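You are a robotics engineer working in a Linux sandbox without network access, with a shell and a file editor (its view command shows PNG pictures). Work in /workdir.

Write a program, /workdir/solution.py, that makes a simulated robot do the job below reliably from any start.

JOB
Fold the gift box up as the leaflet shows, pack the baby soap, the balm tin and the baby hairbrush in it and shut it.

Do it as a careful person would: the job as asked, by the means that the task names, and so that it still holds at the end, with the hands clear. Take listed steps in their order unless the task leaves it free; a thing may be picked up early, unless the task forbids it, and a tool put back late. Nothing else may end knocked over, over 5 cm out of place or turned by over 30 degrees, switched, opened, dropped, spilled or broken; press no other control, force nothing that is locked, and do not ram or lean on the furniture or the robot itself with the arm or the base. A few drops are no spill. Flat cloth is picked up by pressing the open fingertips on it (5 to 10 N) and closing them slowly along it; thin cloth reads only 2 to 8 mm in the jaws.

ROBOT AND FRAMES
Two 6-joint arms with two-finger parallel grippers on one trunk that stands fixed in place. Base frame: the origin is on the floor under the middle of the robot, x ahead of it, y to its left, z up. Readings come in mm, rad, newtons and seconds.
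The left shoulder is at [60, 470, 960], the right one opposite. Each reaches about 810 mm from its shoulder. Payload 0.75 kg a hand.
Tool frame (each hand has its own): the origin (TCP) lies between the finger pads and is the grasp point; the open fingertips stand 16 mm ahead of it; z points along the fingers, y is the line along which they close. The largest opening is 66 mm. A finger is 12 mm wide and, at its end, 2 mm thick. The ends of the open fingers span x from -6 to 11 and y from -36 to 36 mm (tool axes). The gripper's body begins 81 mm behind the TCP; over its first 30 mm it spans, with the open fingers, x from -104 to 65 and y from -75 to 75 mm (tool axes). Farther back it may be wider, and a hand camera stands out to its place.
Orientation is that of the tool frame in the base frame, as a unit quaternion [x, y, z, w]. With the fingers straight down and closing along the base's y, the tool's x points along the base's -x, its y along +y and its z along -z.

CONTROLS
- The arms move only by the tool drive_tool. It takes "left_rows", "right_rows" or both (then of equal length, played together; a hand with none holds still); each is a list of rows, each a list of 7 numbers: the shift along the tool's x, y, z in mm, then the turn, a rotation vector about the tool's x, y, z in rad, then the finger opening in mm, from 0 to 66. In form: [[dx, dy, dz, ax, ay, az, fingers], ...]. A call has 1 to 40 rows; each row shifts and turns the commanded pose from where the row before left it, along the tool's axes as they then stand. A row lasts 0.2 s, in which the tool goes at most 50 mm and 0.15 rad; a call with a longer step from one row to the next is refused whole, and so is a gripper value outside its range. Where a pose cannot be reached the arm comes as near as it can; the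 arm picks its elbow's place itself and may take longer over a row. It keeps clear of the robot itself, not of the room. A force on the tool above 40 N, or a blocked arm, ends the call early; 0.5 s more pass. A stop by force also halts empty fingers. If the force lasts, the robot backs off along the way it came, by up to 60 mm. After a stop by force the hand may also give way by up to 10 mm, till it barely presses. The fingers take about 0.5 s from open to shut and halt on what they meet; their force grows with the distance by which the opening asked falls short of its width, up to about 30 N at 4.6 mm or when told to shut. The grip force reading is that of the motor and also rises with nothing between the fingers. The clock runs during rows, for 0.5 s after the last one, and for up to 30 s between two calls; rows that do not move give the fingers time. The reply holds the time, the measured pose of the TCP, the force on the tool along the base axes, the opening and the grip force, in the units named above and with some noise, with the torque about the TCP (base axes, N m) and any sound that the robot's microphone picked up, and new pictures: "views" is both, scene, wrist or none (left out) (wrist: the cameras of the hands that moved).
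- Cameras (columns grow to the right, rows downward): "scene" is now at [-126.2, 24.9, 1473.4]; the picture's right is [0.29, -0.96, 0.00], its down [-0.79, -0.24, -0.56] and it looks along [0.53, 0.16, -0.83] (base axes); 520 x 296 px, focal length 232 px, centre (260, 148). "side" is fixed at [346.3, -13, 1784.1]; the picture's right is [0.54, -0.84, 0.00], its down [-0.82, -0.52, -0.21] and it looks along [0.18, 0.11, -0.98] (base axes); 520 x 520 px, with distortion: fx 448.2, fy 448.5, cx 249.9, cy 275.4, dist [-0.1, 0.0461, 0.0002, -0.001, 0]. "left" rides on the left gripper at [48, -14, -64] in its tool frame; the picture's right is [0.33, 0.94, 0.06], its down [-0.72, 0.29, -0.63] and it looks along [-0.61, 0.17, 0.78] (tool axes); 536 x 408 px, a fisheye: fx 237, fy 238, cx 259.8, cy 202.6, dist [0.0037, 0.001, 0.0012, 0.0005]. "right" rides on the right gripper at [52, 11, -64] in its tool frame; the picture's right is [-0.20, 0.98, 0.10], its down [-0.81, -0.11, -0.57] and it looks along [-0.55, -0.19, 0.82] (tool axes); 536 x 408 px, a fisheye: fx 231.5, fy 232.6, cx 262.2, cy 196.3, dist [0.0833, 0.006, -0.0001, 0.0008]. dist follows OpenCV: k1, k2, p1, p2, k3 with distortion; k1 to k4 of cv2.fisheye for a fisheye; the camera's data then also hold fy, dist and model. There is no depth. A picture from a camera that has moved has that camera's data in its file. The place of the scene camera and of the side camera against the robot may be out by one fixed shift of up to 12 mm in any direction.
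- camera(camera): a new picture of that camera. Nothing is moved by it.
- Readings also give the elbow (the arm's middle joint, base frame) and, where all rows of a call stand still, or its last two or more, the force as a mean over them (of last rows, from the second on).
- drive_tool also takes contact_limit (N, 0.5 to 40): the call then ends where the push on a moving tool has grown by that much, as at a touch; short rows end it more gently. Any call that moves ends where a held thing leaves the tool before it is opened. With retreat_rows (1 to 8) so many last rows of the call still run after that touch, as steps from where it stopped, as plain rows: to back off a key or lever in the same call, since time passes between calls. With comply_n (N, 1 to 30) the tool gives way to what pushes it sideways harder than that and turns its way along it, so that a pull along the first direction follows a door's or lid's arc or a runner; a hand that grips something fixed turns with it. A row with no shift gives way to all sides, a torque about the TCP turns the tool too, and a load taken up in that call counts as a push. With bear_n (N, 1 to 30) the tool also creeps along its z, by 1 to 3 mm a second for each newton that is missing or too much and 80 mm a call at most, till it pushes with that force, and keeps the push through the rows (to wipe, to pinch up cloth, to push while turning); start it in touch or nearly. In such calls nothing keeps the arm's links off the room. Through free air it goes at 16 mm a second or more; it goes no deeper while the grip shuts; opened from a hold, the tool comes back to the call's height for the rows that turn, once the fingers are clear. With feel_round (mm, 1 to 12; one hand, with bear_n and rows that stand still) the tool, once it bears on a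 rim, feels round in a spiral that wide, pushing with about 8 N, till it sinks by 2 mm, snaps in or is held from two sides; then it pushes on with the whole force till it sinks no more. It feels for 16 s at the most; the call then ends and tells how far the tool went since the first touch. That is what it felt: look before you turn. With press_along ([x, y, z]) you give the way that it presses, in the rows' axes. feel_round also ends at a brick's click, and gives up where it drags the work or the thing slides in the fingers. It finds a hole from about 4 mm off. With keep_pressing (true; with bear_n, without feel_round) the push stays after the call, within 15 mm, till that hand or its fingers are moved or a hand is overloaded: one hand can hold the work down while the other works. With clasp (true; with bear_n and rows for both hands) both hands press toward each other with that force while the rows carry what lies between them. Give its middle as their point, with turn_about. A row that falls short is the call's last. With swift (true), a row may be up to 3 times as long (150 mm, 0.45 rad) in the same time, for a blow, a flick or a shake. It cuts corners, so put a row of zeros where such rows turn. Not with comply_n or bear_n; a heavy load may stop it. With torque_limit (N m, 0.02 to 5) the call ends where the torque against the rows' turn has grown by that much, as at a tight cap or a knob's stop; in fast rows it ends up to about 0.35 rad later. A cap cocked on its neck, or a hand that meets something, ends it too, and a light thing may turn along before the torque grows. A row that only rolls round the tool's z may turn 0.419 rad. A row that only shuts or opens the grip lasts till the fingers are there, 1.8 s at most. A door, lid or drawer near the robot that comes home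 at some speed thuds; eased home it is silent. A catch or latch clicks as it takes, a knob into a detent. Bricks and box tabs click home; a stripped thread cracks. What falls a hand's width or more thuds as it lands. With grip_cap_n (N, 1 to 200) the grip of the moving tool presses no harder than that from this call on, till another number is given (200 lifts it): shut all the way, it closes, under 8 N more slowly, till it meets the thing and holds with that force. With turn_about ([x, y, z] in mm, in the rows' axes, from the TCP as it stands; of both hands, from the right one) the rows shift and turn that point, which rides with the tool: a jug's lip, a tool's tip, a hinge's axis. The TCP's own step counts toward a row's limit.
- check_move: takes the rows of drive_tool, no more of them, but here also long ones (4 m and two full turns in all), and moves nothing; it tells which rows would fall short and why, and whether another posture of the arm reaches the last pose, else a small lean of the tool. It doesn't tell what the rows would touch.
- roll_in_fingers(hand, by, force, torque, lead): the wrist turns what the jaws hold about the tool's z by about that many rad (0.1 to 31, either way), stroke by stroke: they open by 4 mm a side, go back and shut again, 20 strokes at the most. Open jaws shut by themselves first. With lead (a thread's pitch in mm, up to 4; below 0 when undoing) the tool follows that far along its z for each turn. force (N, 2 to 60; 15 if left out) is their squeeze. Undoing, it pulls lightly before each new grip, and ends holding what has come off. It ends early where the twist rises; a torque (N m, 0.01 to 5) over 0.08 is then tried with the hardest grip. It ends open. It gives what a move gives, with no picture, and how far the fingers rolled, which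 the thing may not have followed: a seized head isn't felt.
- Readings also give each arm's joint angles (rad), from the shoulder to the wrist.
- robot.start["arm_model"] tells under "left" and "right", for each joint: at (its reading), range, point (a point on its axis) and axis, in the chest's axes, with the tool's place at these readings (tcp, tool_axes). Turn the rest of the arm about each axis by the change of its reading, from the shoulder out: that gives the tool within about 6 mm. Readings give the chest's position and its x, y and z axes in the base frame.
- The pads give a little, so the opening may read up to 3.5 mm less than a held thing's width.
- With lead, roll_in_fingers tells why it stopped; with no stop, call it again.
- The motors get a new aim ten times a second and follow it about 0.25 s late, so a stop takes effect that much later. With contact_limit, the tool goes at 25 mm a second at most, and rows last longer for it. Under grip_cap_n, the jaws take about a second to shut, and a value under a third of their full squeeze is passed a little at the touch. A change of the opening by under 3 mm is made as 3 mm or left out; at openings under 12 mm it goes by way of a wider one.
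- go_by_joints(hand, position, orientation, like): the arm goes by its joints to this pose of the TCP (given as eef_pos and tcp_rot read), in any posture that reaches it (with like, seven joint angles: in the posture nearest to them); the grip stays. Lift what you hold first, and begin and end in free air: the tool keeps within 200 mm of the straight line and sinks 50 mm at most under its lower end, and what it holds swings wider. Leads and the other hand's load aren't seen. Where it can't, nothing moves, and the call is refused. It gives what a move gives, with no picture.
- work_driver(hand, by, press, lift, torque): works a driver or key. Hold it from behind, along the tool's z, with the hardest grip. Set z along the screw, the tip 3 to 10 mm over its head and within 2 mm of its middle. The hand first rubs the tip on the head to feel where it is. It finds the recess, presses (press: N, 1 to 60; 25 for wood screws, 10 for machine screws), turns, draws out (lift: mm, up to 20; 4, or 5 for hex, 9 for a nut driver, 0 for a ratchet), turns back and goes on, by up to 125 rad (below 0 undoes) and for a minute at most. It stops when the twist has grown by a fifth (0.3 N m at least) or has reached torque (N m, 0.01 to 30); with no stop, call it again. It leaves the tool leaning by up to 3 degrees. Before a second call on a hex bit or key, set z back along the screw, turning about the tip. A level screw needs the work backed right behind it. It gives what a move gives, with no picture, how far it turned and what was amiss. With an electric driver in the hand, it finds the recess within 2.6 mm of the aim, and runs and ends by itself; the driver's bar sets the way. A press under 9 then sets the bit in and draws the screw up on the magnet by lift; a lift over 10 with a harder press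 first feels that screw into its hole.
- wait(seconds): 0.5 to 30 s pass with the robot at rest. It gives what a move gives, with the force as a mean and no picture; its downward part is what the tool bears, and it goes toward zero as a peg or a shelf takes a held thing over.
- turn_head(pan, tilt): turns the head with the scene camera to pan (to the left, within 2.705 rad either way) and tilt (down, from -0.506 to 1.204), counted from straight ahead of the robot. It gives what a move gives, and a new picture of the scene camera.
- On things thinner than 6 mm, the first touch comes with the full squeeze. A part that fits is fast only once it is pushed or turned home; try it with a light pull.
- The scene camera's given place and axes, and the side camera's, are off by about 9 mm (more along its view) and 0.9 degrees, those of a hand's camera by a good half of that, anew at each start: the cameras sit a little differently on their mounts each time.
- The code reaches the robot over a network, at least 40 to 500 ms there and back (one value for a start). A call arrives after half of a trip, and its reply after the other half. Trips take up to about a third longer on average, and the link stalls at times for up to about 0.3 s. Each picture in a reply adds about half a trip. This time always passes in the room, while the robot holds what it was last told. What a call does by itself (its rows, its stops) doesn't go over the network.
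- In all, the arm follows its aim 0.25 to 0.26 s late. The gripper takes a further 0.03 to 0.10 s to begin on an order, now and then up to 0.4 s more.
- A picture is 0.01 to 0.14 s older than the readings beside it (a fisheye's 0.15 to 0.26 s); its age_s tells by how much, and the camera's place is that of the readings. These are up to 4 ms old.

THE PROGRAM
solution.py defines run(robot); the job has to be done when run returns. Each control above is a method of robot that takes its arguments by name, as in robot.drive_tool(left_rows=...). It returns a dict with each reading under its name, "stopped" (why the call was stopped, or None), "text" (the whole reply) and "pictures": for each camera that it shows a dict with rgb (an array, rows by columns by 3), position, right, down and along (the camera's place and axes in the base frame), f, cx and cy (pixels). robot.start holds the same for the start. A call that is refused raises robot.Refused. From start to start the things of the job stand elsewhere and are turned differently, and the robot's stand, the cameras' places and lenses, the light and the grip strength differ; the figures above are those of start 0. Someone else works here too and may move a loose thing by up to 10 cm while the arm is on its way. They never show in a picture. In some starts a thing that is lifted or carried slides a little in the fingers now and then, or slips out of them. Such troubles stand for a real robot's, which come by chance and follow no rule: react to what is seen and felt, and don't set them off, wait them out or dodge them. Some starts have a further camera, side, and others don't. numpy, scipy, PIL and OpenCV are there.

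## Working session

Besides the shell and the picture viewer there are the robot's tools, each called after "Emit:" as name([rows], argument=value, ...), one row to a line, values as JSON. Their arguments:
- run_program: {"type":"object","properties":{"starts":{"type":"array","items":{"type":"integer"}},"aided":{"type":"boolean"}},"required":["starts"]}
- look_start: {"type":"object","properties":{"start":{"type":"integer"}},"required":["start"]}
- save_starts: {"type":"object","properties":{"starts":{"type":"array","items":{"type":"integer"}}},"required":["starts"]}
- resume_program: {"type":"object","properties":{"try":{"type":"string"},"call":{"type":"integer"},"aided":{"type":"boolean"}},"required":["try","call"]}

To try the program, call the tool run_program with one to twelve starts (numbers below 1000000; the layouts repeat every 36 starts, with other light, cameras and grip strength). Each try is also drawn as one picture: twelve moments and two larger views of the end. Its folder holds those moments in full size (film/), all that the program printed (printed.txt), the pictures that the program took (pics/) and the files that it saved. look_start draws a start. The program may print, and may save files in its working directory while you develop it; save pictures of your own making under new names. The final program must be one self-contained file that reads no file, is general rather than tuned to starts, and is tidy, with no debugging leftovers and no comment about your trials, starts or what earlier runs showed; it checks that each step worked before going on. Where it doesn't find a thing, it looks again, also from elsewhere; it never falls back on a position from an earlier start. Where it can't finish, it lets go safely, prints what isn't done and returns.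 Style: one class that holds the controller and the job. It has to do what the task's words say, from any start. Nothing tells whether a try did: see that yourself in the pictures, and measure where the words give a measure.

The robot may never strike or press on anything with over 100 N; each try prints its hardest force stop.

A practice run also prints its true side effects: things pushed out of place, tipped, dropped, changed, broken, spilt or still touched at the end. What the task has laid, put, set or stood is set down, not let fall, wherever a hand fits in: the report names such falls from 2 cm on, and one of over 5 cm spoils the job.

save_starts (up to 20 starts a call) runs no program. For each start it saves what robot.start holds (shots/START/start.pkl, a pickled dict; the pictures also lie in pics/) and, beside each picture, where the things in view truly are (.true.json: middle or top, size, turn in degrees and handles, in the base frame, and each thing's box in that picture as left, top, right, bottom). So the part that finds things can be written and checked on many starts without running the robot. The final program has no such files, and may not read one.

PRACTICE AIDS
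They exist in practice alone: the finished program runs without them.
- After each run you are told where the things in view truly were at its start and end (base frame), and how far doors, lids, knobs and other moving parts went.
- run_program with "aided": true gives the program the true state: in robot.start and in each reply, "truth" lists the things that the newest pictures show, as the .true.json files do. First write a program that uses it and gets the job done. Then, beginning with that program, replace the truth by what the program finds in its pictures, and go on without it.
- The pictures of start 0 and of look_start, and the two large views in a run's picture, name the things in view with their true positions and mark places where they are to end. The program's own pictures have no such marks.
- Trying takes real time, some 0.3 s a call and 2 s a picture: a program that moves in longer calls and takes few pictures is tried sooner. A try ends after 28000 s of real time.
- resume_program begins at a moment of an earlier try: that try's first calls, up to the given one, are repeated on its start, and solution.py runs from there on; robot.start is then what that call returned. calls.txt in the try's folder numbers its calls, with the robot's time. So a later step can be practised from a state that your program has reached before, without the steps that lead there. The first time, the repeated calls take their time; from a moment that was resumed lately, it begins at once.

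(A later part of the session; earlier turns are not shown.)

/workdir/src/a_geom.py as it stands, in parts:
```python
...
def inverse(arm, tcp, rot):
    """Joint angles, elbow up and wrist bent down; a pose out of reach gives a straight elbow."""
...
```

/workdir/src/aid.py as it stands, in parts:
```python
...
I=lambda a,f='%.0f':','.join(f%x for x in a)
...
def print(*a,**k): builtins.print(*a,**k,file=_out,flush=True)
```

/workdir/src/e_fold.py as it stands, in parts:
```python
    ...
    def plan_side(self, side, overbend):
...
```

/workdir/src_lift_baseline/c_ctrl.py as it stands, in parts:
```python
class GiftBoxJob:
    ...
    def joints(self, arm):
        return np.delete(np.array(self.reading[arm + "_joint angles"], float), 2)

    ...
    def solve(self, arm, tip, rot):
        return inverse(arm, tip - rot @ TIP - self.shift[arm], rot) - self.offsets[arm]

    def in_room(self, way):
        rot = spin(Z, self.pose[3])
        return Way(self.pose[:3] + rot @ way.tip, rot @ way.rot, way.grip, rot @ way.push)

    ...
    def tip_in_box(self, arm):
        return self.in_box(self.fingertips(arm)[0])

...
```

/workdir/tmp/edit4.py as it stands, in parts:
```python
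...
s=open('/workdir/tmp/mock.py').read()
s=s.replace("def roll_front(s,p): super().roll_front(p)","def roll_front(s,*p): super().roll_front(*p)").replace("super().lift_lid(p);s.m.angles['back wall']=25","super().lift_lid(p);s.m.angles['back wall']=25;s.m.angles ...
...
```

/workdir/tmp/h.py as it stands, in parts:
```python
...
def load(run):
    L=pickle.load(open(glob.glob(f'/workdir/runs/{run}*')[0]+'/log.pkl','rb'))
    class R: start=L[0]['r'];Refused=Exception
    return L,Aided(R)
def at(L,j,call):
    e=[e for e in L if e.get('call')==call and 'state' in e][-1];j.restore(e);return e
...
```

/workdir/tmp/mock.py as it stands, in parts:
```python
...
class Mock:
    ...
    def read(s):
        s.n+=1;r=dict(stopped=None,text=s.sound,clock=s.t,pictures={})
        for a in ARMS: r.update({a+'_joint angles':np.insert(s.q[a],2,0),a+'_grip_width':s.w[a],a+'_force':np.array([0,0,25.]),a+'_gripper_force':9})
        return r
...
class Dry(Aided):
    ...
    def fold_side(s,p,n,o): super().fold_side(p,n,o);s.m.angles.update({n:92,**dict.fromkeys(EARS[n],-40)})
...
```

Emit:
run_program(starts=[180,182,188,190,195,196,207,213], aided=true)

```text
start 180: the program ran to its end; ended at 2333 s after 1014 calls; force stops 0; side effects: none; picture: runs/103_start180/film.png
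truly, at the start (base frame, mm): gift box middle [522.0, 224.0, 741.0], turned -8.0 degrees; baby soap middle [442.0, -89.0, 751.0], turned 162.0 degrees; gift box inside top [522.0, 225.0, 742.0], turned -8.0 degrees; balm tin middle [439.0, -16.0, 750.0], turned -110.0 degrees; baby hairbrush middle [566.0, -224.0, 749.0], turned 98.0 degrees; gift box left side middle [412.0, 239.0, 741.0], turned to 0.0 degrees (shut 90.0, open 0.0); gift box left front ear middle [396.0, 122.0, 741.0], turned to -0.0 degrees (shut 90.0, open 0.0); gift box inner wall middle [499.0, 54.0, 741.0], turned to 0.0 degrees (shut 90.0, open 0.0); gift box left back ear middle [428.0, 353.0, 741.0], turned to 0.0 degrees (shut 90.0, open 0.0); gift box wall top middle [503.0, 81.0, 741.0], turned to -0.0 degrees (shut 90.0, open 0.0); gift box front wall middle [506.0, 108.0, 741.0], turned to -0.0 degrees (shut 90.0, open 0.0); gift box back wall middle [538.0, 339.0, 741.0], turned to -0.0 degrees (shut 90.0, open 0.0); gift box left lid wing middle [453.0, 466.0, 741.0], turned to 0.0 degrees (shut 90.0, open 0.0); gift box right front ear middle [616.0, 92.0, 741.0], turned to -0.0 degrees (shut 90.0, open 0.0); gift box right side middle [632.0, 209.0, 741.0], turned to 0.0 degrees (shut 90.0, open 0.0); gift box lid middle [553.0, 449.0, 741.0], turned to 0.0 degrees (shut 90.0, open 0.0)
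truly, at the end (base frame, mm): gift box middle [513.0, -391.0, 762.0], turned 49.0 degrees; baby soap middle [611.0, -417.0, 751.0], turned -3.0 degrees; gift box inside top [512.0, -390.0, 764.0], turned 49.0 degrees; balm tin middle [696.0, -332.0, 750.0], turned -155.0 degrees; baby hairbrush middle [468.0, -399.0, 749.0], turned 0.0 degrees; gift box left back ear middle [353.0, -399.0, 755.0], turned to 0.9 degrees (shut 90.0, open 0.0); gift box left lid wing middle [274.0, -317.0, 737.0], turned to 0.4 degrees (shut 90.0, open 0.0); gift box left side middle [440.0, -475.0, 757.0], turned to 0.8 degrees (shut 90.0, open 0.0); gift box back wall middle [425.0, -315.0, 757.0], turned to -5.7 degrees (shut 90.0, open 0.0); gift box lid middle [342.0, -242.0, 743.0], turned to -0.1 degrees (shut 90.0, open 0.0); gift box right back ear middle [489.0, -241.0, 785.0], turned to -8.3 degrees (shut 90.0, open 0.0); gift box lid flap middle [263.0, -173.0, 729.0], turned to -1.3 degrees (shut 90.0, open 0.0); gift box left front ear middle [529.0, -552.0, 760.0], turned to -0.5 degrees (shut 90.0, open 0.0); gift box right side middle [574.0, -319.0, 790.0], turned to 68.5 degrees (shut 90.0, open 0.0); gift box right lid wing middle [406.0, -164.0, 747.0], turned to 0.2 degrees (shut 90.0, open 0.0)
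truly, parts that move: gift box left side turns from 90 (shut) to 0 (open) degrees: 0 at the start, 0 to 2.2 on the way, 0.8 at the end; gift box left front ear turns from 90 (shut) to 0 (open) degrees: -0 at the start, -0.5 to -0 on the way, -0.5 at the end; gift box inner wall turns from 90 (shut) to 0 (open) degrees: 0 at the start, -0.3 to 0.1 on the way, -0.3 at the end; gift box left back ear turns from 90 (shut) to 0 (open) degrees: 0 at the start, 0 to 1.1 on the way, 0.9 at the end; gift box wall top turns from 90 (shut) to 0 (open) degrees: -0 at the start, -0.6 to -0 on the way, -0.6 at the end; gift box front wall turns from 90 (shut) to 0 (open) degrees: -0 at the start, -1.4 to 0.2 on the way, -1.4 at the end; gift box back wall turns from 90 (shut) to 0 (open) degrees: -0 at the start, -5.7 to 0.8 on the way, -5.7 at the end; gift box left lid wing turns from 90 (shut) to 0 (open) degrees: 0 at the start, 0 to 0.4 on the way, 0.4 at the end

start 182: the program ran to its end; ended at 4276 s after 1742 calls; force stops 1, the hardest at 40 N; side effects: none; picture: runs/103_start182/film.png
truly, at the start (base frame, mm): gift box middle [236.0, 357.0, 750.0], turned 3.0 degrees; baby soap middle [406.0, -70.0, 759.0], turned 87.0 degrees; gift box inside top [235.0, 358.0, 751.0], turned 3.0 degrees; balm tin middle [359.0, 114.0, 758.0], turned 8.0 degrees; baby hairbrush middle [505.0, 53.0, 758.0], turned -86.0 degrees; gift box inner wall middle [244.0, 185.0, 750.0], turned to 0.0 degrees (shut 90.0, open 0.0); gift box wall top middle [243.0, 213.0, 750.0], turned to -0.0 degrees (shut 90.0, open 0.0); gift box front wall middle [241.0, 240.0, 750.0], turned to -0.0 degrees (shut 90.0, open 0.0); gift box right back ear middle [340.0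, 478.0, 750.0], turned to 0.0 degrees (shut 90.0, open 0.0); gift box right front ear middle [352.0, 245.0, 750.0], turned to -0.0 degrees (shut 90.0, open 0.0); gift box back wall middle [230.0, 473.0, 750.0], turned to -0.0 degrees (shut 90.0, open 0.0); gift box right side middle [347.0, 362.0, 750.0], turned to 0.0 degrees (shut 90.0, open 0.0); gift box right lid wing middle [325.0, 592.0, 750.0], turned to 0.0 degrees (shut 90.0, open 0.0); gift box lid middle [224.0, 584.0, 750.0], turned to 0.0 degrees (shut 90.0, open 0.0); gift box left lid wing middle [123.0, 582.0, 750.0], turned to 0.0 degrees (shut 90.0, open 0.0); leaflet middle [603.0, 370.0, 881.0], turned -95.0 degrees
truly, at the end (base frame, mm): gift box middle [414.0, -119.0, 750.0], turned -1.0 degrees; baby soap middle [372.0, -94.0, 762.0], turned 92.0 degrees; gift box inside top [414.0, -118.0, 751.0], turned -1.0 degrees; balm tin middle [458.0, -101.0, 761.0], turned -34.0 degrees; baby hairbrush middle [399.0, -180.0, 761.0], turned -2.0 degrees; leaflet middle [528.0, 325.0, 881.0], turned -109.0 degrees; gift box lid flap middle [419.0, 111.0, 920.0], turned to 63.5 degrees (shut 90.0, open 0.0); gift box wall top middle [412.0, -208.0, 799.0], turned to 88.0 degrees (shut 90.0, open 0.0); gift box left front ear middle [355.0, -206.0, 774.0], turned to 89.6 degrees (shut 90.0, open 0.0); gift box front wall middle [412.0, -211.0, 775.0], turned to 89.4 degrees (shut 90.0, open 0.0); gift box inner wall middle [412.0, -204.0, 775.0], turned to 91.1 degrees (shut 90.0, open 0.0); gift box right front ear middle [469.0, -209.0, 774.0], turned to 89.6 degrees (shut 90.0, open 0.0); gift box left lid wing middle [338.0, 58.0, 845.0], turned to 96.2 degrees (shut 90.0, open 0.0); gift box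 left side middle [328.0, -117.0, 775.0], turned to 90.5 degrees (shut 90.0, open 0.0)
truly, parts that move: gift box inner wall turns from 90 (shut) to 0 (open) degrees: 0 at the start, -0.1 to 110.5 on the way, 91.1 at the end; gift box wall top turns from 90 (shut) to 0 (open) degrees: -0 at the start, -0.1 to 98.1 on the way, 88 at the end; gift box front wall turns from 90 (shut) to 0 (open) degrees: -0 at the start, -0.1 to 91.6 on the way, 89.4 at the end; gift box right back ear turns from 90 (shut) to 0 (open) degrees: 0 at the start, -73.4 to 164.1 on the way, 89.2 at the end; gift box right front ear turns from 90 (shut) to 0 (open) degrees: -0 at the start, -73.5 to 172 on the way, 89.6 at the end; gift box back wall turns from 90 (shut) to 0 (open) degrees: -0 at the start, -0.3 to 91.3 on the way, 13 at the end; gift box right side turns from 90 (shut) to 0 (open) degrees: 0 at the start, 0 to 159.6 on the way, 90.7 at the end; gift box right lid wing turns from 90 (shut) to 0 (open) degrees: 0 at the start, 0 to 170.5 on the way, 97.1 at the end

start 188: the program ran to its end; ended at 3303 s after 1263 calls; force stops 1, the hardest at 41 N; side effects: none; picture: runs/103_start188/film.png
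truly, at the start (base frame, mm): gift box middle [402.0, 373.0, 740.0], turned 13.0 degrees; baby soap middle [348.0, 19.0, 749.0], turned -55.0 degrees; gift box inside top [401.0, 375.0, 741.0], turned 13.0 degrees; balm tin middle [355.0, -60.0, 748.0], turned 56.0 degrees; baby hairbrush middle [481.0, 46.0, 748.0], turned 37.0 degrees; gift box back wall middle [375.0, 486.0, 740.0], turned to -0.0 degrees (shut 90.0, open 0.0); gift box left side middle [294.0, 348.0, 740.0], turned to 0.0 degrees (shut 90.0, open 0.0); gift box left back ear middle [267.0, 460.0, 740.0], turned to 0.0 degrees (shut 90.0, open 0.0); gift box right side middle [510.0, 399.0, 740.0], turned to 0.0 degrees (shut 90.0, open 0.0); gift box right back ear middle [483.0, 512.0, 740.0], turned to 0.0 degrees (shut 90.0, open 0.0); gift box front wall middle [429.0, 260.0, 740.0], turned to -0.0 degrees (shut 90.0, open 0.0); gift box left front ear middle [321.0, 233.0, 740.0], turned to -0.0 degrees (shut 90.0, open 0.0); gift box lid middle [349.0, 594.0, 740.0], turned to 0.0 degrees (shut 90.0, open 0.0); gift box wall top middle [435.0, 233.0, 740.0], turned to -0.0 degrees (shut 90.0, open 0.0); gift box left lid wing middle [250.0, 574.0, 740.0], turned to 0.0 degrees (shut 90.0, open 0.0); gift box right front ear middle [537.0, 285.0, 740.0], turned to -0.0 degrees (shut 90.0, open 0.0)
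truly, at the end (base frame, mm): gift box middle [386.0, 21.0, 740.0], turned 2.0 degrees; baby soap middle [365.0, -15.0, 752.0], turned 1.0 degrees; gift box inside top [386.0, 23.0, 741.0], turned 2.0 degrees; balm tin middle [427.0, 20.0, 751.0], turned 153.0 degrees; baby hairbrush middle [383.0, 75.0, 751.0], turned 3.0 degrees
truly, parts that move: gift box back wall turns from 90 (shut) to 0 (open) degrees: -0 at the start, -0.3 to 90.5 on the way, 87.6 at the end; gift box left side turns from 90 (shut) to 0 (open) degrees: 0 at the start, 0 to 158.9 on the way, 89.6 at the end; gift box left back ear turns from 90 (shut) to 0 (open) degrees: 0 at the start, -71.4 to 172 on the way, 89.6 at the end; gift box right side turns from 90 (shut) to 0 (open) degrees: 0 at the start, 0 to 160.4 on the way, 91.3 at the end; gift box right back ear turns from 90 (shut) to 0 (open) degrees: 0 at the start, -76.2 to 163.7 on the way, 89.5 at the end; gift box front wall turns from 90 (shut) to 0 (open) degrees: -0 at the start, -0.1 to 92.7 on the way, 89.4 at the end; gift box left front ear turns from 90 (shut) to 0 (open) degrees: -0 at the start, -71.4 to 165.5 on the way, 89.6 at the end; gift box lid turns from 90 (shut) to 0 (open) degrees: 0 at the start, -2 to 94.6 on the way, 94.6 at the end

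start 190: the program ran to its end; ended at 3282 s after 1417 calls; force stops 1, the hardest at 40 N; side effects: none; picture: runs/103_start190/film.png
truly, at the start (base frame, mm): gift box middle [457.0, 162.0, 734.0], turned -33.0 degrees; baby soap middle [398.0, -198.0, 743.0], turned -48.0 degrees; gift box inside top [458.0, 163.0, 735.0], turned -33.0 degrees; balm tin middle [308.0, -98.0, 743.0], turned -126.0 degrees; baby hairbrush middle [631.0, -112.0, 742.0], turned -50.0 degrees; gift box left side middle [364.0, 223.0, 734.0], turned to 0.0 degrees (shut 90.0, open 0.0); gift box left front ear middle [300.0, 125.0, 734.0], turned to -0.0 degrees (shut 90.0, open 0.0); gift box left back ear middle [428.0, 319.0, 734.0], turned to 0.0 degrees (shut 90.0, open 0.0); gift box front wall middle [393.0, 65.0, 734.0], turned to -0.0 degrees (shut 90.0, open 0.0); gift box back wall middle [521.0, 259.0, 734.0], turned to -0.0 degrees (shut 90.0, open 0.0); gift box wall top middle [378.0, 41.0, 734.0], turned to -0.0 degrees (shut 90.0, open 0.0); gift box inner wall middle [363.0, 18.0, 734.0], turned to 0.0 degrees (shut 90.0, open 0.0); gift box right side middle [550.0, 101.0, 734.0], turned to 0.0 degrees (shut 90.0, open 0.0); gift box right front ear middle [485.0, 3.0, 734.0], turned to -0.0 degrees (shut 90.0, open 0.0); gift box left lid wing middle [499.0, 410.0, 734.0], turned to 0.0 degrees (shut 90.0, open 0.0); gift box right back ear middle [613.0, 198.0, 734.0], turned to 0.0 degrees (shut 90.0, open 0.0)
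truly, at the end (base frame, mm): gift box middle [418.0, 2.0, 734.0], turned -13.0 degrees; baby soap middle [437.0, -40.0, 746.0], turned 167.0 degrees; gift box inside top [418.0, 4.0, 735.0], turned -13.0 degrees; balm tin middle [453.0, 27.0, 746.0], turned -147.0 degrees; baby hairbrush middle [370.0, 15.0, 746.0], turned 80.0 degrees
truly, parts that move: gift box left side turns from 90 (shut) to 0 (open) degrees: 0 at the start, 0 to 158 on the way, 89.6 at the end; gift box left front ear turns from 90 (shut) to 0 (open) degrees: -0 at the start, -68.4 to 170.7 on the way, 89.6 at the end; gift box left back ear turns from 90 (shut) to 0 (open) degrees: 0 at the start, -68.4 to 166.2 on the way, 89.5 at the end; gift box front wall turns from 90 (shut) to 0 (open) degrees: -0 at the start, -0.1 to 91.3 on the way, 89.4 at the end; gift box back wall turns from 90 (shut) to 0 (open) degrees: -0 at the start, -0.1 to 91.2 on the way, 87.6 at the end; gift box wall top turns from 90 (shut) to 0 (open) degrees: -0 at the start, -0.5 to 97.3 on the way, 89.3 at the end; gift box inner wall turns from 90 (shut) to 0 (open) degrees: 0 at the start, 0 to 110.8 on the way, 89.8 at the end; gift box right side turns from 90 (shut) to 0 (open) degrees: 0 at the start, 0 to 156.4 on the way, 89.6 at the end

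start 195: the program ran to its end; ended at 3178 s after 1404 calls; force stops 0; side effects: none; picture: runs/103_start195/film.png
truly, at the start (base frame, mm): gift box middle [402.0, 341.0, 739.0], turned 25.0 degrees; baby soap middle [338.0, 72.0, 749.0], turned -100.0 degrees; gift box inside top [401.0, 343.0, 740.0], turned 25.0 degrees; balm tin middle [286.0, -47.0, 748.0], turned 97.0 degrees; baby hairbrush middle [621.0, 100.0, 747.0], turned 166.0 degrees; gift box left front ear middle [350.0, 188.0, 739.0], turned to -0.0 degrees (shut 90.0, open 0.0); gift box back wall middle [354.0, 447.0, 739.0], turned to -0.0 degrees (shut 90.0, open 0.0); gift box left back ear middle [253.0, 400.0, 739.0], turned to 0.0 degrees (shut 90.0, open 0.0); gift box left side middle [301.0, 295.0, 739.0], turned to 0.0 degrees (shut 90.0, open 0.0); gift box lid middle [308.0, 548.0, 739.0], turned to 0.0 degrees (shut 90.0, open 0.0); gift box left lid wing middle [214.0, 509.0, 739.0], turned to 0.0 degrees (shut 90.0, open 0.0); gift box right back ear middle [455.0, 492.0, 739.0], turned to 0.0 degrees (shut 90.0, open 0.0); gift box right side middle [503.0, 387.0, 739.0], turned to 0.0 degrees (shut 90.0, open 0.0); gift box inner wall middle [474.0, 185.0, 739.0], turned to 0.0 degrees (shut 90.0, open 0.0); gift box wall top middle [462.0, 210.0, 739.0], turned to -0.0 degrees (shut 90.0, open 0.0); gift box front wall middle [451.0, 235.0, 739.0], turned to -0.0 degrees (shut 90.0, open 0.0)
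truly, at the end (base frame, mm): gift box middle [294.0, 87.0, 739.0], turned -17.0 degrees; baby soap middle [326.0, 53.0, 752.0], turned 72.0 degrees; gift box inside top [295.0, 89.0, 740.0], turned -17.0 degrees; balm tin middle [246.0, 73.0, 751.0], turned 80.0 degrees; baby hairbrush middle [308.0, 138.0, 750.0], turned -18.0 degrees; gift box left back ear middle [263.0, 189.0, 763.0], turned to 89.4 degrees (shut 90.0, open 0.0); gift box back wall middle [321.0, 176.0, 763.0], turned to 87.6 degrees (shut 90.0, open 0.0); gift box left lid wing middle [219.0, 115.0, 765.0], turned to 95.3 degrees (shut 90.0, open 0.0); gift box lid middle [296.0, 94.0, 784.0], turned to 94.6 degrees (shut 90.0, open 0.0); gift box left side middle [211.0, 113.0, 763.0], turned to 90.0 degrees (shut 90.0, open 0.0)
truly, parts that move: gift box left front ear turns from 90 (shut) to 0 (open) degrees: -0 at the start, -72 to 172 on the way, 89.6 at the end; gift box back wall turns from 90 (shut) to 0 (open) degrees: -0 at the start, -0.2 to 91.2 on the way, 87.6 at the end; gift box left back ear turns from 90 (shut) to 0 (open) degrees: 0 at the start, -72 to 165.3 on the way, 89.4 at the end; gift box left side turns from 90 (shut) to 0 (open) degrees: 0 at the start, 0 to 159 on the way, 90 at the end; gift box lid turns from 90 (shut) to 0 (open) degrees: 0 at the start, -2.3 to 94.6 on the way, 94.6 at the end; gift box left lid wing turns from 90 (shut) to 0 (open) degrees: 0 at the start, 0 to 168.5 on the way, 95.3 at the end; gift box right back ear turns from 90 (shut) to 0 (open) degrees: 0 at the start, -73.1 to 159.2 on the way, 89.5 at the end; gift box right side turns from 90 (shut) to 0 (open) degrees: 0 at the start, 0 to 159.6 on the way, 89.6 at the end

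start 196: the program ran to its end; ended at 2909 s after 1356 calls; force stops 0; side effects: none; picture: runs/103_start196/film.png
truly, at the start (base frame, mm): gift box middle [470.0, 182.0, 737.0], turned 15.0 degrees; baby soap middle [467.0, -102.0, 746.0], turned 67.0 degrees; gift box inside top [470.0, 184.0, 738.0], turned 15.0 degrees; balm tin middle [348.0, -249.0, 746.0], turned 111.0 degrees; baby hairbrush middle [614.0, -257.0, 745.0], turned -152.0 degrees; gift box left side middle [363.0, 153.0, 737.0], turned to 0.0 degrees (shut 90.0, open 0.0); gift box left back ear middle [333.0, 265.0, 737.0], turned to 0.0 degrees (shut 90.0, open 0.0); gift box left front ear middle [393.0, 40.0, 737.0], turned to -0.0 degrees (shut 90.0, open 0.0); gift box back wall middle [440.0, 294.0, 737.0], turned to -0.0 degrees (shut 90.0, open 0.0); gift box front wall middle [500.0, 69.0, 737.0], turned to -0.0 degrees (shut 90.0, open 0.0); gift box wall top middle [507.0, 43.0, 737.0], turned to -0.0 degrees (shut 90.0, open 0.0); gift box left lid wing middle [313.0, 379.0, 737.0], turned to 0.0 degrees (shut 90.0, open 0.0); gift box inner wall middle [514.0, 16.0, 737.0], turned to 0.0 degrees (shut 90.0, open 0.0); gift box right side middle [578.0, 210.0, 737.0], turned to 0.0 degrees (shut 90.0, open 0.0); gift box lid middle [412.0, 402.0, 737.0], turned to 0.0 degrees (shut 90.0, open 0.0); gift box right back ear middle [548.0, 322.0, 737.0], turned to 0.0 degrees (shut 90.0, open 0.0)
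truly, at the end (base frame, mm): gift box middle [401.0, -74.0, 737.0], turned 0.0 degrees; baby soap middle [374.0, -105.0, 749.0], turned 1.0 degrees; gift box inside top [401.0, -72.0, 738.0], turned 0.0 degrees; balm tin middle [444.0, -91.0, 749.0], turned 81.0 degrees; baby hairbrush middle [399.0, -17.0, 748.0], turned -1.0 degrees; gift box wall top middle [402.0, -162.0, 786.0], turned to 87.6 degrees (shut 90.0, open 0.0); gift box left front ear middle [344.0, -163.0, 761.0], turned to 89.6 degrees (shut 90.0, open 0.0); gift box front wall middle [402.0, -166.0, 761.0], turned to 89.4 degrees (shut 90.0, open 0.0); gift box inner wall middle [402.0, -159.0, 762.0], turned to 91.6 degrees (shut 90.0, open 0.0); gift box lid flap middle [402.0, -154.0, 759.0], turned to 85.1 degrees (shut 90.0, open 0.0)
truly, parts that move: gift box left side turns from 90 (shut) to 0 (open) degrees: 0 at the start, 0 to 161 on the way, 89.6 at the end; gift box left back ear turns from 90 (shut) to 0 (open) degrees: 0 at the start, -78.6 to 171.8 on the way, 89.5 at the end; gift box left front ear turns from 90 (shut) to 0 (open) degrees: -0 at the start, -78.7 to 165.4 on the way, 89.6 at the end; gift box back wall turns from 90 (shut) to 0 (open) degrees: -0 at the start, -1 to 91.4 on the way, 87.6 at the end; gift box front wall turns from 90 (shut) to 0 (open) degrees: -0 at the start, -0.1 to 91.4 on the way, 89.4 at the end; gift box wall top turns from 90 (shut) to 0 (open) degrees: -0 at the start, -0.2 to 97.3 on the way, 87.6 at the end; gift box left lid wing turns from 90 (shut) to 0 (open) degrees: 0 at the start, 0 to 170.4 on the way, 95.8 at the end; gift box inner wall turns from 90 (shut) to 0 (open) degrees: 0 at the start, 0 to 110.2 on the way, 91.6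 at the end

start 207: the program ran to its end; ended at 3109 s after 1356 calls; force stops 0; side effects: none; picture: runs/103_start207/film.png
truly, at the start (base frame, mm): gift box middle [401.0, 158.0, 735.0], turned -6.0 degrees; baby soap middle [316.0, -126.0, 745.0], turned 115.0 degrees; gift box inside top [401.0, 159.0, 737.0], turned -6.0 degrees; balm tin middle [496.0, -125.0, 744.0], turned 2.0 degrees; baby hairbrush middle [629.0, 84.0, 744.0], turned 81.0 degrees; gift box inner wall middle [385.0, -13.0, 735.0], turned to 0.0 degrees (shut 90.0, open 0.0); gift box wall top middle [387.0, 14.0, 735.0], turned to -0.0 degrees (shut 90.0, open 0.0); gift box front wall middle [390.0, 42.0, 735.0], turned to -0.0 degrees (shut 90.0, open 0.0); gift box right front ear middle [500.0, 30.0, 735.0], turned to -0.0 degrees (shut 90.0, open 0.0); gift box left front ear middle [279.0, 52.0, 735.0], turned to -0.0 degrees (shut 90.0, open 0.0); gift box back wall middle [412.0, 274.0, 735.0], turned to -0.0 degrees (shut 90.0, open 0.0); gift box left side middle [290.0, 169.0, 735.0], turned to 0.0 degrees (shut 90.0, open 0.0); gift box left back ear middle [302.0, 284.0, 735.0], turned to 0.0 degrees (shut 90.0, open 0.0); gift box right side middle [512.0, 147.0, 735.0], turned to 0.0 degrees (shut 90.0, open 0.0); gift box right back ear middle [523.0, 262.0, 735.0], turned to 0.0 degrees (shut 90.0, open 0.0); gift box lid middle [423.0, 384.0, 735.0], turned to 0.0 degrees (shut 90.0, open 0.0)
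truly, at the end (base frame, mm): gift box middle [430.0, -88.0, 735.0], turned 6.0 degrees; baby soap middle [458.0, -118.0, 748.0], turned 7.0 degrees; gift box inside top [430.0, -86.0, 737.0], turned 6.0 degrees; balm tin middle [392.0, -98.0, 747.0], turned -22.0 degrees; baby hairbrush middle [430.0, -37.0, 747.0], turned 15.0 degrees; gift box left front ear middle [382.0, -182.0, 760.0], turned to 89.6 degrees (shut 90.0, open 0.0); gift box wall top middle [439.0, -176.0, 784.0], turned to 90.0 degrees (shut 90.0, open 0.0); gift box front wall middle [439.0, -179.0, 760.0], turned to 89.4 degrees (shut 90.0, open 0.0); gift box inner wall middle [439.0, -172.0, 760.0], turned to 89.2 degrees (shut 90.0, open 0.0); gift box lid flap middle [438.0, -168.0, 758.0], turned to 85.0 degrees (shut 90.0, open 0.0)
truly, parts that move: gift box inner wall turns from 90 (shut) to 0 (open) degrees: 0 at the start, 0 to 110.6 on the way, 89.2 at the end; gift box wall top turns from 90 (shut) to 0 (open) degrees: -0 at the start, -0.2 to 98 on the way, 90 at the end; gift box front wall turns from 90 (shut) to 0 (open) degrees: -0 at the start, -0.1 to 92.3 on the way, 89.4 at the end; gift box right front ear turns from 90 (shut) to 0 (open) degrees: -0 at the start, -71.9 to 169.6 on the way, 89.6 at the end; gift box left front ear turns from 90 (shut) to 0 (open) degrees: -0 at the start, -75.4 to 165.6 on the way, 89.6 at the end; gift box back wall turns from 90 (shut) to 0 (open) degrees: -0 at the start, -0.1 to 91.3 on the way, 87.6 at the end; gift box left side turns from 90 (shut) to 0 (open) degrees: 0 at the start, 0 to 160.1 on the way, 90.6 at the end; gift box left back ear turns from 90 (shut) to 0 (open) degrees: 0 at the start, -75.4 to 165 on the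 way, 89.5 at the end

start 213: the program ran to its end; ended at 3369 s after 1399 calls; force stops 0; side effects: none; picture: runs/103_start213/film.png
truly, at the start (base frame, mm): gift box middle [430.0, 196.0, 731.0], turned 6.0 degrees; baby soap middle [342.0, -104.0, 741.0], turned 160.0 degrees; gift box inside top [430.0, 197.0, 733.0], turned 6.0 degrees; balm tin middle [263.0, -75.0, 741.0], turned -80.0 degrees; baby hairbrush middle [497.0, -104.0, 740.0], turned -169.0 degrees; gift box back wall middle [417.0, 311.0, 731.0], turned to -0.0 degrees (shut 90.0, open 0.0); gift box left side middle [319.0, 183.0, 731.0], turned to 0.0 degrees (shut 90.0, open 0.0); gift box right side middle [540.0, 208.0, 731.0], turned to 0.0 degrees (shut 90.0, open 0.0); gift box left back ear middle [307.0, 298.0, 731.0], turned to 0.0 degrees (shut 90.0, open 0.0); gift box front wall middle [443.0, 80.0, 731.0], turned to -0.0 degrees (shut 90.0, open 0.0); gift box right back ear middle [528.0, 323.0, 731.0], turned to 0.0 degrees (shut 90.0, open 0.0); gift box wall top middle [446.0, 52.0, 731.0], turned to -0.0 degrees (shut 90.0, open 0.0); gift box left front ear middle [333.0, 67.0, 731.0], turned to -0.0 degrees (shut 90.0, open 0.0); gift box right front ear middle [553.0, 91.0, 731.0], turned to -0.0 degrees (shut 90.0, open 0.0); gift box inner wall middle [449.0, 25.0, 731.0], turned to 0.0 degrees (shut 90.0, open 0.0); gift box lid middle [405.0, 421.0, 731.0], turned to 0.0 degrees (shut 90.0, open 0.0)
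truly, at the end (base frame, mm): gift box middle [410.0, 26.0, 731.0], turned 0.0 degrees; baby soap middle [448.0, 61.0, 744.0], turned -92.0 degrees; gift box inside top [410.0, 28.0, 733.0], turned 0.0 degrees; balm tin middle [371.0, 67.0, 744.0], turned 58.0 degrees; baby hairbrush middle [410.0, -13.0, 743.0], turned 178.0 degrees
truly, parts that move: gift box back wall turns from 90 (shut) to 0 (open) degrees: -0 at the start, -0 to 91.4 on the way, 87.6 at the end; gift box left side turns from 90 (shut) to 0 (open) degrees: 0 at the start, 0 to 160.6 on the way, 90.8 at the end; gift box right side turns from 90 (shut) to 0 (open) degrees: 0 at the start, 0 to 159.5 on the way, 90.9 at the end; gift box left back ear turns from 90 (shut) to 0 (open) degrees: 0 at the start, -77.2 to 168.4 on the way, 89.5 at the end; gift box front wall turns from 90 (shut) to 0 (open) degrees: -0 at the start, -0.1 to 91.3 on the way, 89.4 at the end; gift box right back ear turns from 90 (shut) to 0 (open) degrees: 0 at the start, -73.6 to 168 on the way, 89.5 at the end; gift box wall top turns from 90 (shut) to 0 (open) degrees: -0 at the start, -0.5 to 98.2 on the way, 88 at the end; gift box left front ear turns from 90 (shut) to 0 (open) degrees: -0 at the start, -77.2 to 171.5 on the way, 89.6 at the end
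```

```bash
cd /workdir && cat sh1.sh fl.sh; cut -c1-170 runs/103_start180/out.txt | head -70
```

```text
# sh sh1.sh RUNDIR FROM-REGEX [width]
sed -n "/$2/,\$p" /workdir/runs/$1/out.txt | grep -v -e '^Setback: stopped' -e 'left the tool' -e "${4:- see }" | sed 's/stopped in row.*//; s/look //; s/ right:/ R:/; s/ left:/ L:/; s/ [lr][fb]e=[0-9/]*//g; s/hand out of reach, approached as far as the arm can: row [-0-9, ]*//' | cut -c1-${3:-110}
# anomalies of a run prefix
for d in /workdir/runs/$1*; do echo "== $(basename $d)"; grep -v '^   [0-9]' $d/out.txt | grep -v '^Setback: stopped' | grep -E "${2:-!|Setback|Giving|rror|^end|after|shut}" | sed 's/stopped in row.*//' | cut -c1-${3:-120}; done
34 cal 532,212,740,-8 err 10,-12,-1 -0.0,0.1,-0.5,3.5,-1.1,-0.4 7,1,0 -0.2,0.2,0.1,-3.0,1.0,0.6 3,-1,0 cpu 4
41 see soap 446,-98,162 0.74 err -6,2,0
47 see tin 442,-26,0 0.68 err -7,1
53 see brush 572,-233,102 0.69 err -4,2,4
56 see brush 571,-230,100 0.60 err -6,5,2
68 laid brush 470,-410,0
74 see soap 446,-99,162 0.75 err -6,1,0
86 laid soap 610,-430,0
92 see tin 446,-26,0 0.76 err -3,2
105 laid tin 690,-350,315
108 slide from 532,212,740,-8 gap -42,-312,0,8 l(0,280)320 r(-50,-170)322
127 slide from 491,-71,740,-2 gap -1,-29,-0,2 l(0,280)30 r(0,-170)29
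199 cal 492,-100,741,0 err 4,-12,0 -0.2,-0.2,-0.6,3.5,-0.8,-0.7 6,-1,-1 -0.4,0.2,0.1,-3.1,1.0,0.6 -0,1,2 cpu 45
212 right side 13 right: 221 look rs=1
234 right side 13 right: 243 look rs=11
255 right side 14 right: 264 look rs=24
275 right side 14 right: 284 look rs=37/34
297 right side 14 right: 306 look rs=64/61
321 set the right side upright 3 right:    ! 323 row 3 (right hand): the arm was blocked
Setback: stopped in row 3 (right hand): the arm was blocked; the commanded pose is now the measured one
336 look d(32,-307,0,49) rs=86/68 rfe=-6/-8 rbe=-7/-8 bw=0/-6
339 see soap None 0.00 
345 see soap None 0.00 
Setback: no soap is seen at [ 618. -426.]
351 see soap None 0.00 
Setback: no soap is seen at [ 526. -406.]
357 see soap None 0.26 
Setback: no soap is seen at [ 330. -120.]
363 see soap None 0.30 
Setback: no soap is seen at [330. 120.]
369 see soap None 0.00 
Setback: no soap is seen at [ 330. -360.]
376 see soap None 0.31 
Setback: no soap is seen at [330. 360.]
384 see soap None 0.37 
Setback: no soap is seen at [ 560. -120.]
392 see soap None 0.34 
Setback: no soap is seen at [560. 120.]
399 see soap None 0.25 
Setback: no soap is seen at [ 560. -360.]
406 see soap None 0.26 
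Setback: no soap is seen at [560. 360.]
413 see soap None 0.00 
Setback: no soap is seen at [ 618. -426.]
419 see soap None 0.00 
Setback: no soap is seen at [ 526. -406.]
425 see soap None 0.32 
Setback: no soap is seen at [ 330. -120.]
431 see soap None 0.26 
Setback: no soap is seen at [330. 120.]
437 see soap None 0.00 
Setback: no soap is seen at [ 330. -360.]
444 see soap None 0.00 
Setback: no soap is seen at [330. 360.]
451 see soap None 0.25 
Setback: no soap is seen at [ 560. -120.]
458 see soap None 0.29 
Setback: no soap is seen at [560. 120.]
465 see soap None 0.00 
Setback: no soap is seen at [ 560. -360.]
472 see soap None 0.00 
Setback: no soap is seen at [560. 360.]
Setback: the soap is not to be found
485 see soap None 0.00 
Setback: no soap is seen at [ 526. -406.]
491 see soap None 0.25 
Setback: no soap is seen at [ 330. -120.]
497 see soap None 0.33 
Setback: no soap is seen at [330. 120.]
503 see soap None 0.00 
```

View /workdir/runs/103_start180/film.png

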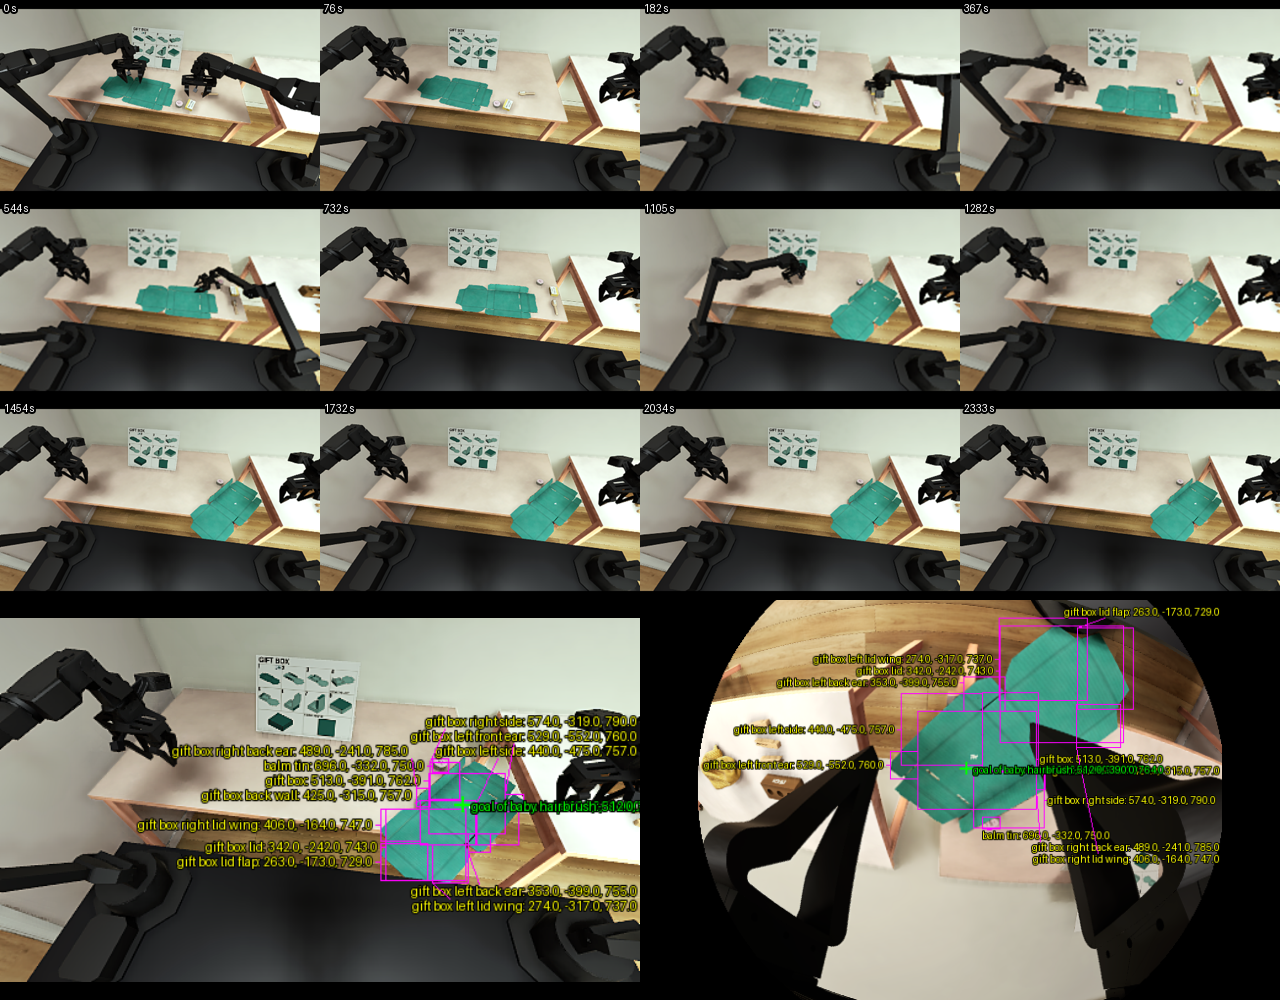

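```bash
cd /workdir && export OMP_NUM_THREADS=1; cat tmp/lg.py tmp/h.py; python tmp/lg.py 103_start180 307 328
```

```text
import pickle,glob,sys
L=pickle.load(open(glob.glob(f'/workdir/runs/{sys.argv[1]}*')[0]+'/log.pkl','rb'))
I=lambda a,f='%.0f':','.join(f%x for x in a)
for i in range(int(sys.argv[2]),min(len(L),int(sys.argv[3])+1)):
    r=L[i]['r']
    if 'clock' in r: print(i,L[i]['tag'][:5],r['clock'],*[f"{a[0]}({I(r[a+'_eef_pos'])}) F({I(r[a+'_force'])}) w{r[a+'_grip_width']} g{r[a+'_gripper_force']}" for a in sys.argv[4:] or ('left','right')],r['stopped'] or '')
import pickle,glob,sys
exec(open('/workdir/solution.py').read().replace("_out=open('out.txt','w')","_out=sys.stdout"))
from PIL import Image
def load(run):
    L=pickle.load(open(glob.glob(f'/workdir/runs/{run}*')[0]+'/log.pkl','rb'))
    class R: start=L[0]['r'];Refused=Exception
    return L,Aided(R)
def at(L,j,call):
    e=[e for e in L if e.get('call')==call and 'state' in e][-1];j.restore(e);return e
def views_of(L,j,call):
    e=[e for e in L[:call+1] if 'views' in e][-1]
    return e,[j.without_hand(View(n,p,q,np.zeros(6),*find_features(p))) for n,p,q in e['views']]
def overlay(j,V,name='/workdir/tmp/v.png',k=1.5):
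    ims=[]
    for v in V:
        im=cv2.resize(v.picture['rgb'],None,fx=k,fy=k,interpolation=cv2.INTER_CUBIC)
        P=edge_points(edge_ends(j.pose,j.angles)).reshape(-1,3)
        for p in j.pixels(v,P): cv2.circle(im,tuple(np.int32(np.clip((p+.5)*k,-5,3000)).tolist()),0,(255,0,0))
        ims.append(im)
    H=max(i.shape[0] for i in ims)
    Image.fromarray(np.hstack([np.pad(i,((0,H-i.shape[0]),(0,0),(0,0))) for i in ims])).save(name)
def steps_of(run):
    d=glob.glob(f'/workdir/runs/{run}*')[0];t=open(d+'/out.txt').read()
    return [(int(m[1]),m[2],int(m[3]),m[4]) for m in re.finditer(r'(?m)^(\d+) ([a-z ]+) (\d+) (left|right): ',t)]
def truth_at(L,call,back=10):
    T={}
    for e in L[call-back:call+1]: T.update({tname(t['name']):t['now'] for t in e['r'].get('truth') or [] if 'now' in t})
    return T
307 drive 753.5 l(264,416,1082) F(1,-0,0) w65.7 g0.1 r(264,-416,1082) F(2,1,1) w66.0 g0.0 
308 drive 758.4 l(446,-33,827) F(-2,2,1) w0.0 g23.8 r(264,-416,1082) F(2,-0,0) w66.0 g0.0 
309 drive 760.2 l(445,-33,762) F(-1,0,1) w0.0 g24.7 r(264,-416,1082) F(2,1,0) w66.0 g0.1 
310 drive 762.1 l(444,-34,756) F(2,-2,8) w0.0 g24.1 r(264,-416,1082) F(3,0,0) w66.0 g0.0 
311 drive 763.9 l(444,-34,756) F(1,-1,16) w0.0 g24.2 r(264,-416,1082) F(2,0,2) w66.0 g0.0 
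312 drive 768.6 l(444,-34,756) F(0,-1,16) w0.0 g24.3 r(624,-128,824) F(-4,-2,0) w0.0 g0.0 
313 drive 770.6 l(444,-34,756) F(0,-1,16) w0.0 g24.1 r(627,-128,780) F(-0,-0,5) w0.0 g0.1 
314 drive 774.6 l(443,-34,756) F(1,-1,16) w0.0 g24.1 r(558,-123,778) F(2,0,7) w0.0 g0.1 
315 drive 776.2 l(443,-34,755) F(-0,-1,16) w0.0 g24.3 r(555,-124,777) F(7,5,5) w0.0 g0.1 
316 drive 778.3 l(440,-36,756) F(-0,-2,15) w0.0 g24.5 r(541,-132,775) F(6,2,9) w0.0 g0.0 
317 drive 779.9 l(440,-36,756) F(-1,-0,15) w0.0 g24.2 r(540,-132,774) F(10,2,12) w0.0 g0.1 
318 drive 781.3 l(440,-36,756) F(-1,1,16) w0.0 g23.7 r(540,-132,774) F(10,2,11) w0.0 g0.2 
319 drive 785.4 l(450,-29,757) F(1,1,16) w0.0 g24.4 r(566,-107,783) F(-10,-0,-4) w1.0 g4.3 
320 drive 787.6 l(446,-32,757) F(1,0,15) w0.0 g23.8 r(558,-118,783) F(11,7,-11) w0.0 g0.0 
321 drive 790.6 l(449,-34,829) F(2,-3,-2) w0.0 g24.0 r(556,-115,785) F(9,6,-8) w0.0 g0.1 
322 drive 795.2 l(264,418,1087) F(2,-1,1) w0.0 g24.2 r(556,-114,785) F(9,6,-7) w0.0 g0.0 
323 drive 796.5 l(264,418,1087) F(-1,0,-0) w0.0 g24.3 r(548,-128,784) F(1,0,2) w0.0 g0.0 stopped in row 3 (right hand): the arm was blocked; the commanded pose is now the measured one
324 drive 798.4 l(264,418,1087) F(-1,0,0) w0.0 g24.3 r(543,-132,779) F(3,2,4) w0.0 g0.0 
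325 drive 800.4 l(264,418,1087) F(-1,-1,-1) w0.0 g24.4 r(537,-134,778) F(3,4,6) w0.0 g0.1 
326 drive 802.8 l(264,418,1087) F(-0,0,-1) w0.0 g24.7 r(527,-138,838) F(2,1,-2) w0.0 g0.1 
327 drive 806.9 l(264,418,1087) F(-0,1,-1) w0.0 g24.5 r(288,-432,1094) F(1,0,1) w0.0 g0.1 
328 wait 808.1 l(264,418,1087) F(-0,0,-1) w0.0 g24.2 r(288,-432,1094) F(2,0,1) w0.0 g0.0 
```

```bash
cd /workdir && export OMP_NUM_THREADS=1; cat > tmp/q1.py <<'E'
exec(open('/workdir/tmp/h.py').read())
L,j=load('103_start180');at(L,j,306)
p=j.plan_side('right side',157);ways=p[2][2]
print(p[0],p[1]);print(ways[0].rot)
for w in ways: r=j.in_room(w);print(I(w.tip),I(w.push),I(j.solve('right',r.tip,r.rot),'%.2f'))
for i in range(312,328):
    j.reading=L[i]['r'];print(i,I(j.tip_in_box('right')),I(j.joints('right'),'%.2f'),I(j.reading['right_wrist_torque'],'%.2f'))
print(L[320]['r']['text'][:300])
E
python tmp/q1.py
```

```text
2.912197696317538 right
[[ 0.19  0.9   0.39]
 [ 0.93 -0.3   0.23]
 [ 0.32  0.32 -0.89]]
140,-35,67 -0,0,0 0.53,0.95,0.92,0.05,0.78,2.34
140,-35,17 -0,0,0 0.53,1.03,0.93,0.05,0.69,2.34
122,-35,26 -5,0,3 0.55,0.95,1.06,0.04,0.64,2.37
115,-35,33 -6,0,1 0.56,0.91,1.11,0.04,0.63,2.38
105,-35,39 -6,0,0 0.56,0.87,1.17,0.03,0.61,2.39
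94,-35,41 -6,-0,-1 0.58,0.83,1.23,0.02,0.58,2.41
82,-35,41 -5,-0,-2 0.59,0.80,1.30,0.01,0.55,2.43
81,-35,23 -5,-0,-4 0.59,0.83,1.31,0.00,0.51,2.44
74,-35,17 -5,-0,-6 0.60,0.83,1.34,-0.01,0.48,2.45
56,-35,24 -7,-0,-11 0.62,0.77,1.43,-0.03,0.45,2.49
54,-35,19 -7,-0,-16 0.62,0.78,1.44,-0.04,0.43,2.50
312 139,-35,67 0.53,0.94,0.92,0.06,0.78,2.34 -0.02,0.03,0.03
313 142,-34,23 0.53,1.02,0.93,0.05,0.69,2.34 -0.02,0.15,0.02
314 72,-26,21 0.61,0.83,1.31,0.00,0.51,2.43 -0.12,0.18,-0.01
315 70,-27,20 0.61,0.82,1.34,-0.00,0.48,2.45 -0.09,0.18,0.00
316 54,-35,18 0.62,0.78,1.43,-0.04,0.45,2.50 0.15,-0.15,0.02
317 54,-35,18 0.62,0.78,1.43,-0.04,0.44,2.51 0.20,-0.29,0.02
318 54,-35,18 0.62,0.78,1.44,-0.04,0.43,2.52 0.02,-0.15,-0.02
319 81,-13,25 0.61,0.89,1.18,0.04,0.61,2.38 0.16,0.43,0.34
320 72,-24,26 0.61,0.88,1.16,0.04,0.72,2.39 -0.17,0.01,-0.15
321 71,-21,28 0.61,0.88,1.16,0.04,0.73,2.37 0.12,0.05,0.06
322 71,-21,28 0.61,0.88,1.16,0.04,0.73,2.37 0.10,0.02,0.01
323 60,-35,26 0.60,0.86,1.19,0.03,0.78,2.24 0.03,0.05,-0.10
324 55,-39,21 0.60,0.86,1.20,0.03,0.79,2.16 0.12,-0.10,-0.05
325 48,-42,19 0.61,0.85,1.21,0.03,0.81,2.08 0.16,-0.12,-0.07
326 38,-47,79 0.61,0.75,1.18,0.03,0.99,1.99 -0.06,0.05,-0.06
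327 -211,-347,338 0.19,-0.46,1.90,-0.03,1.63,-0.15 0.04,-0.09,0.01
clock: 787.6
left_eef_pos: [446.3, -32.2, 756.9]
left_tcp_rot: [0.744, 0.63, 0.006, 0.222]
left_force: [0.6, 0.0, 15.3]
left_mean force: [0.32, 0.24, 15.85]
left_wrist_torque: [-0.08, -0.16, -0.03]
left_grip_width: 0.0
left_gripper_force: 23.8
left_joint angles: [0.927, 0.981, 0.0, 1.079, -0.063, 0.
```

```bash
cd /workdir && export OMP_NUM_THREADS=1; sed -n '319,324p' runs/103_start180/calls.txt | cut -c1-300; cat > tmp/q1.py <<'E'
exec(open('/workdir/tmp/h.py').read())
L,j=load('103_start180');at(L,j,306)
for i in (320,323): print([l for l in L[i]['r']['text'].split('\n') if not l.startswith(('left','chest','head'))])
class Replay:
    start=L[0]['r'];Refused=KeyError;n=306
    def drive_tool(s,**k):
        s.n+=1;r=L[s.n]['r']
        if 'right_rows' in k: q=inverse('right',*j.command['right']);print(s.n,len(k['right_rows']),I(j.command['right'][0]),'cmd-q',I(1000*(q-np.delete(r['right_joint angles'],2))),I(r['right_force']))
        return r
j.robot=Replay();j.reading=L[305]['r'];j.verbose=False
j.fold_side(j.plan_side('right side',157))
E
python tmp/q1.py
```

```text
319 785.4 s drive_tool
320 787.6 s drive_tool
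321 790.6 s drive_tool
322 795.2 s drive_tool
323 796.5 s drive_tool
324 798.4 s drive_tool
['clock: 787.6', 'right_eef_pos: [557.6, -117.5, 783.3]', 'right_tcp_rot: [0.77, 0.61, 0.187, -0.001]', 'right_force: [11.3, 7.3, -11.2]', 'right_mean force: [10.58, 6.27, -11.17]', 'right_wrist_torque: [-0.17, 0.01, -0.15]', 'right_grip_width: 0.0', 'right_gripper_force: 0.0', 'right_joint angles: [0.607, 0.88, 0.0, 1.161, 0.037, 0.724, 2.386]', 'right_elbow: [281.0, -316.0, 1104.9]', "right joints allow a turn about the tool's z of: [0.698, -5.411]"]
['clock: 796.5', 'right_eef_pos: [547.9, -127.8, 783.7]', 'right_tcp_rot: [0.727, 0.668, 0.16, 0.011]', 'right_force: [0.7, 0.1, 1.8]', 'right_wrist_torque: [0.03, 0.05, -0.1]', 'right_grip_width: 0.0', 'right_gripper_force: 0.0', 'right_joint angles: [0.604, 0.86, 0.0, 1.187, 0.033, 0.775, 2.238]', 'right_elbow: [278.9, -319.0, 1111.0]', "right joints allow a turn about the tool's z of: [0.873, -5.061]", 'stops so far: 1', 'stopped in row 3 (right hand): the arm was blocked; the commanded pose is now the measured one']
307 25 262,-418,1088 cmd-q -5,-12,-13,1,13,7 2,1,1
312 19 630,-123,840 cmd-q 2,-8,-25,2,1,1 -4,-2,0
313 6 630,-124,787 cmd-q 2,-3,-13,1,-3,3 -0,-0,5
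314 16 556,-119,777 cmd-q 6,4,-9,3,13,7 2,0,7
315 4 552,-117,787 cmd-q 11,-19,1,-1,11,5 7,5,5
316 6 527,-125,771 cmd-q 20,-2,7,12,24,-4 6,2,9
317 4 522,-128,761 cmd-q 21,8,20,16,23,-8 10,2,12
318 3 521,-128,762 cmd-q 21,8,17,19,27,-18 10,2,11
319 16 597,-126,808 cmd-q -50,-21,-36,-6,-1,15 -10,-0,-4
320 7 573,-101,870 cmd-q 9,-128,-20,4,8,-16 11,7,-11
```

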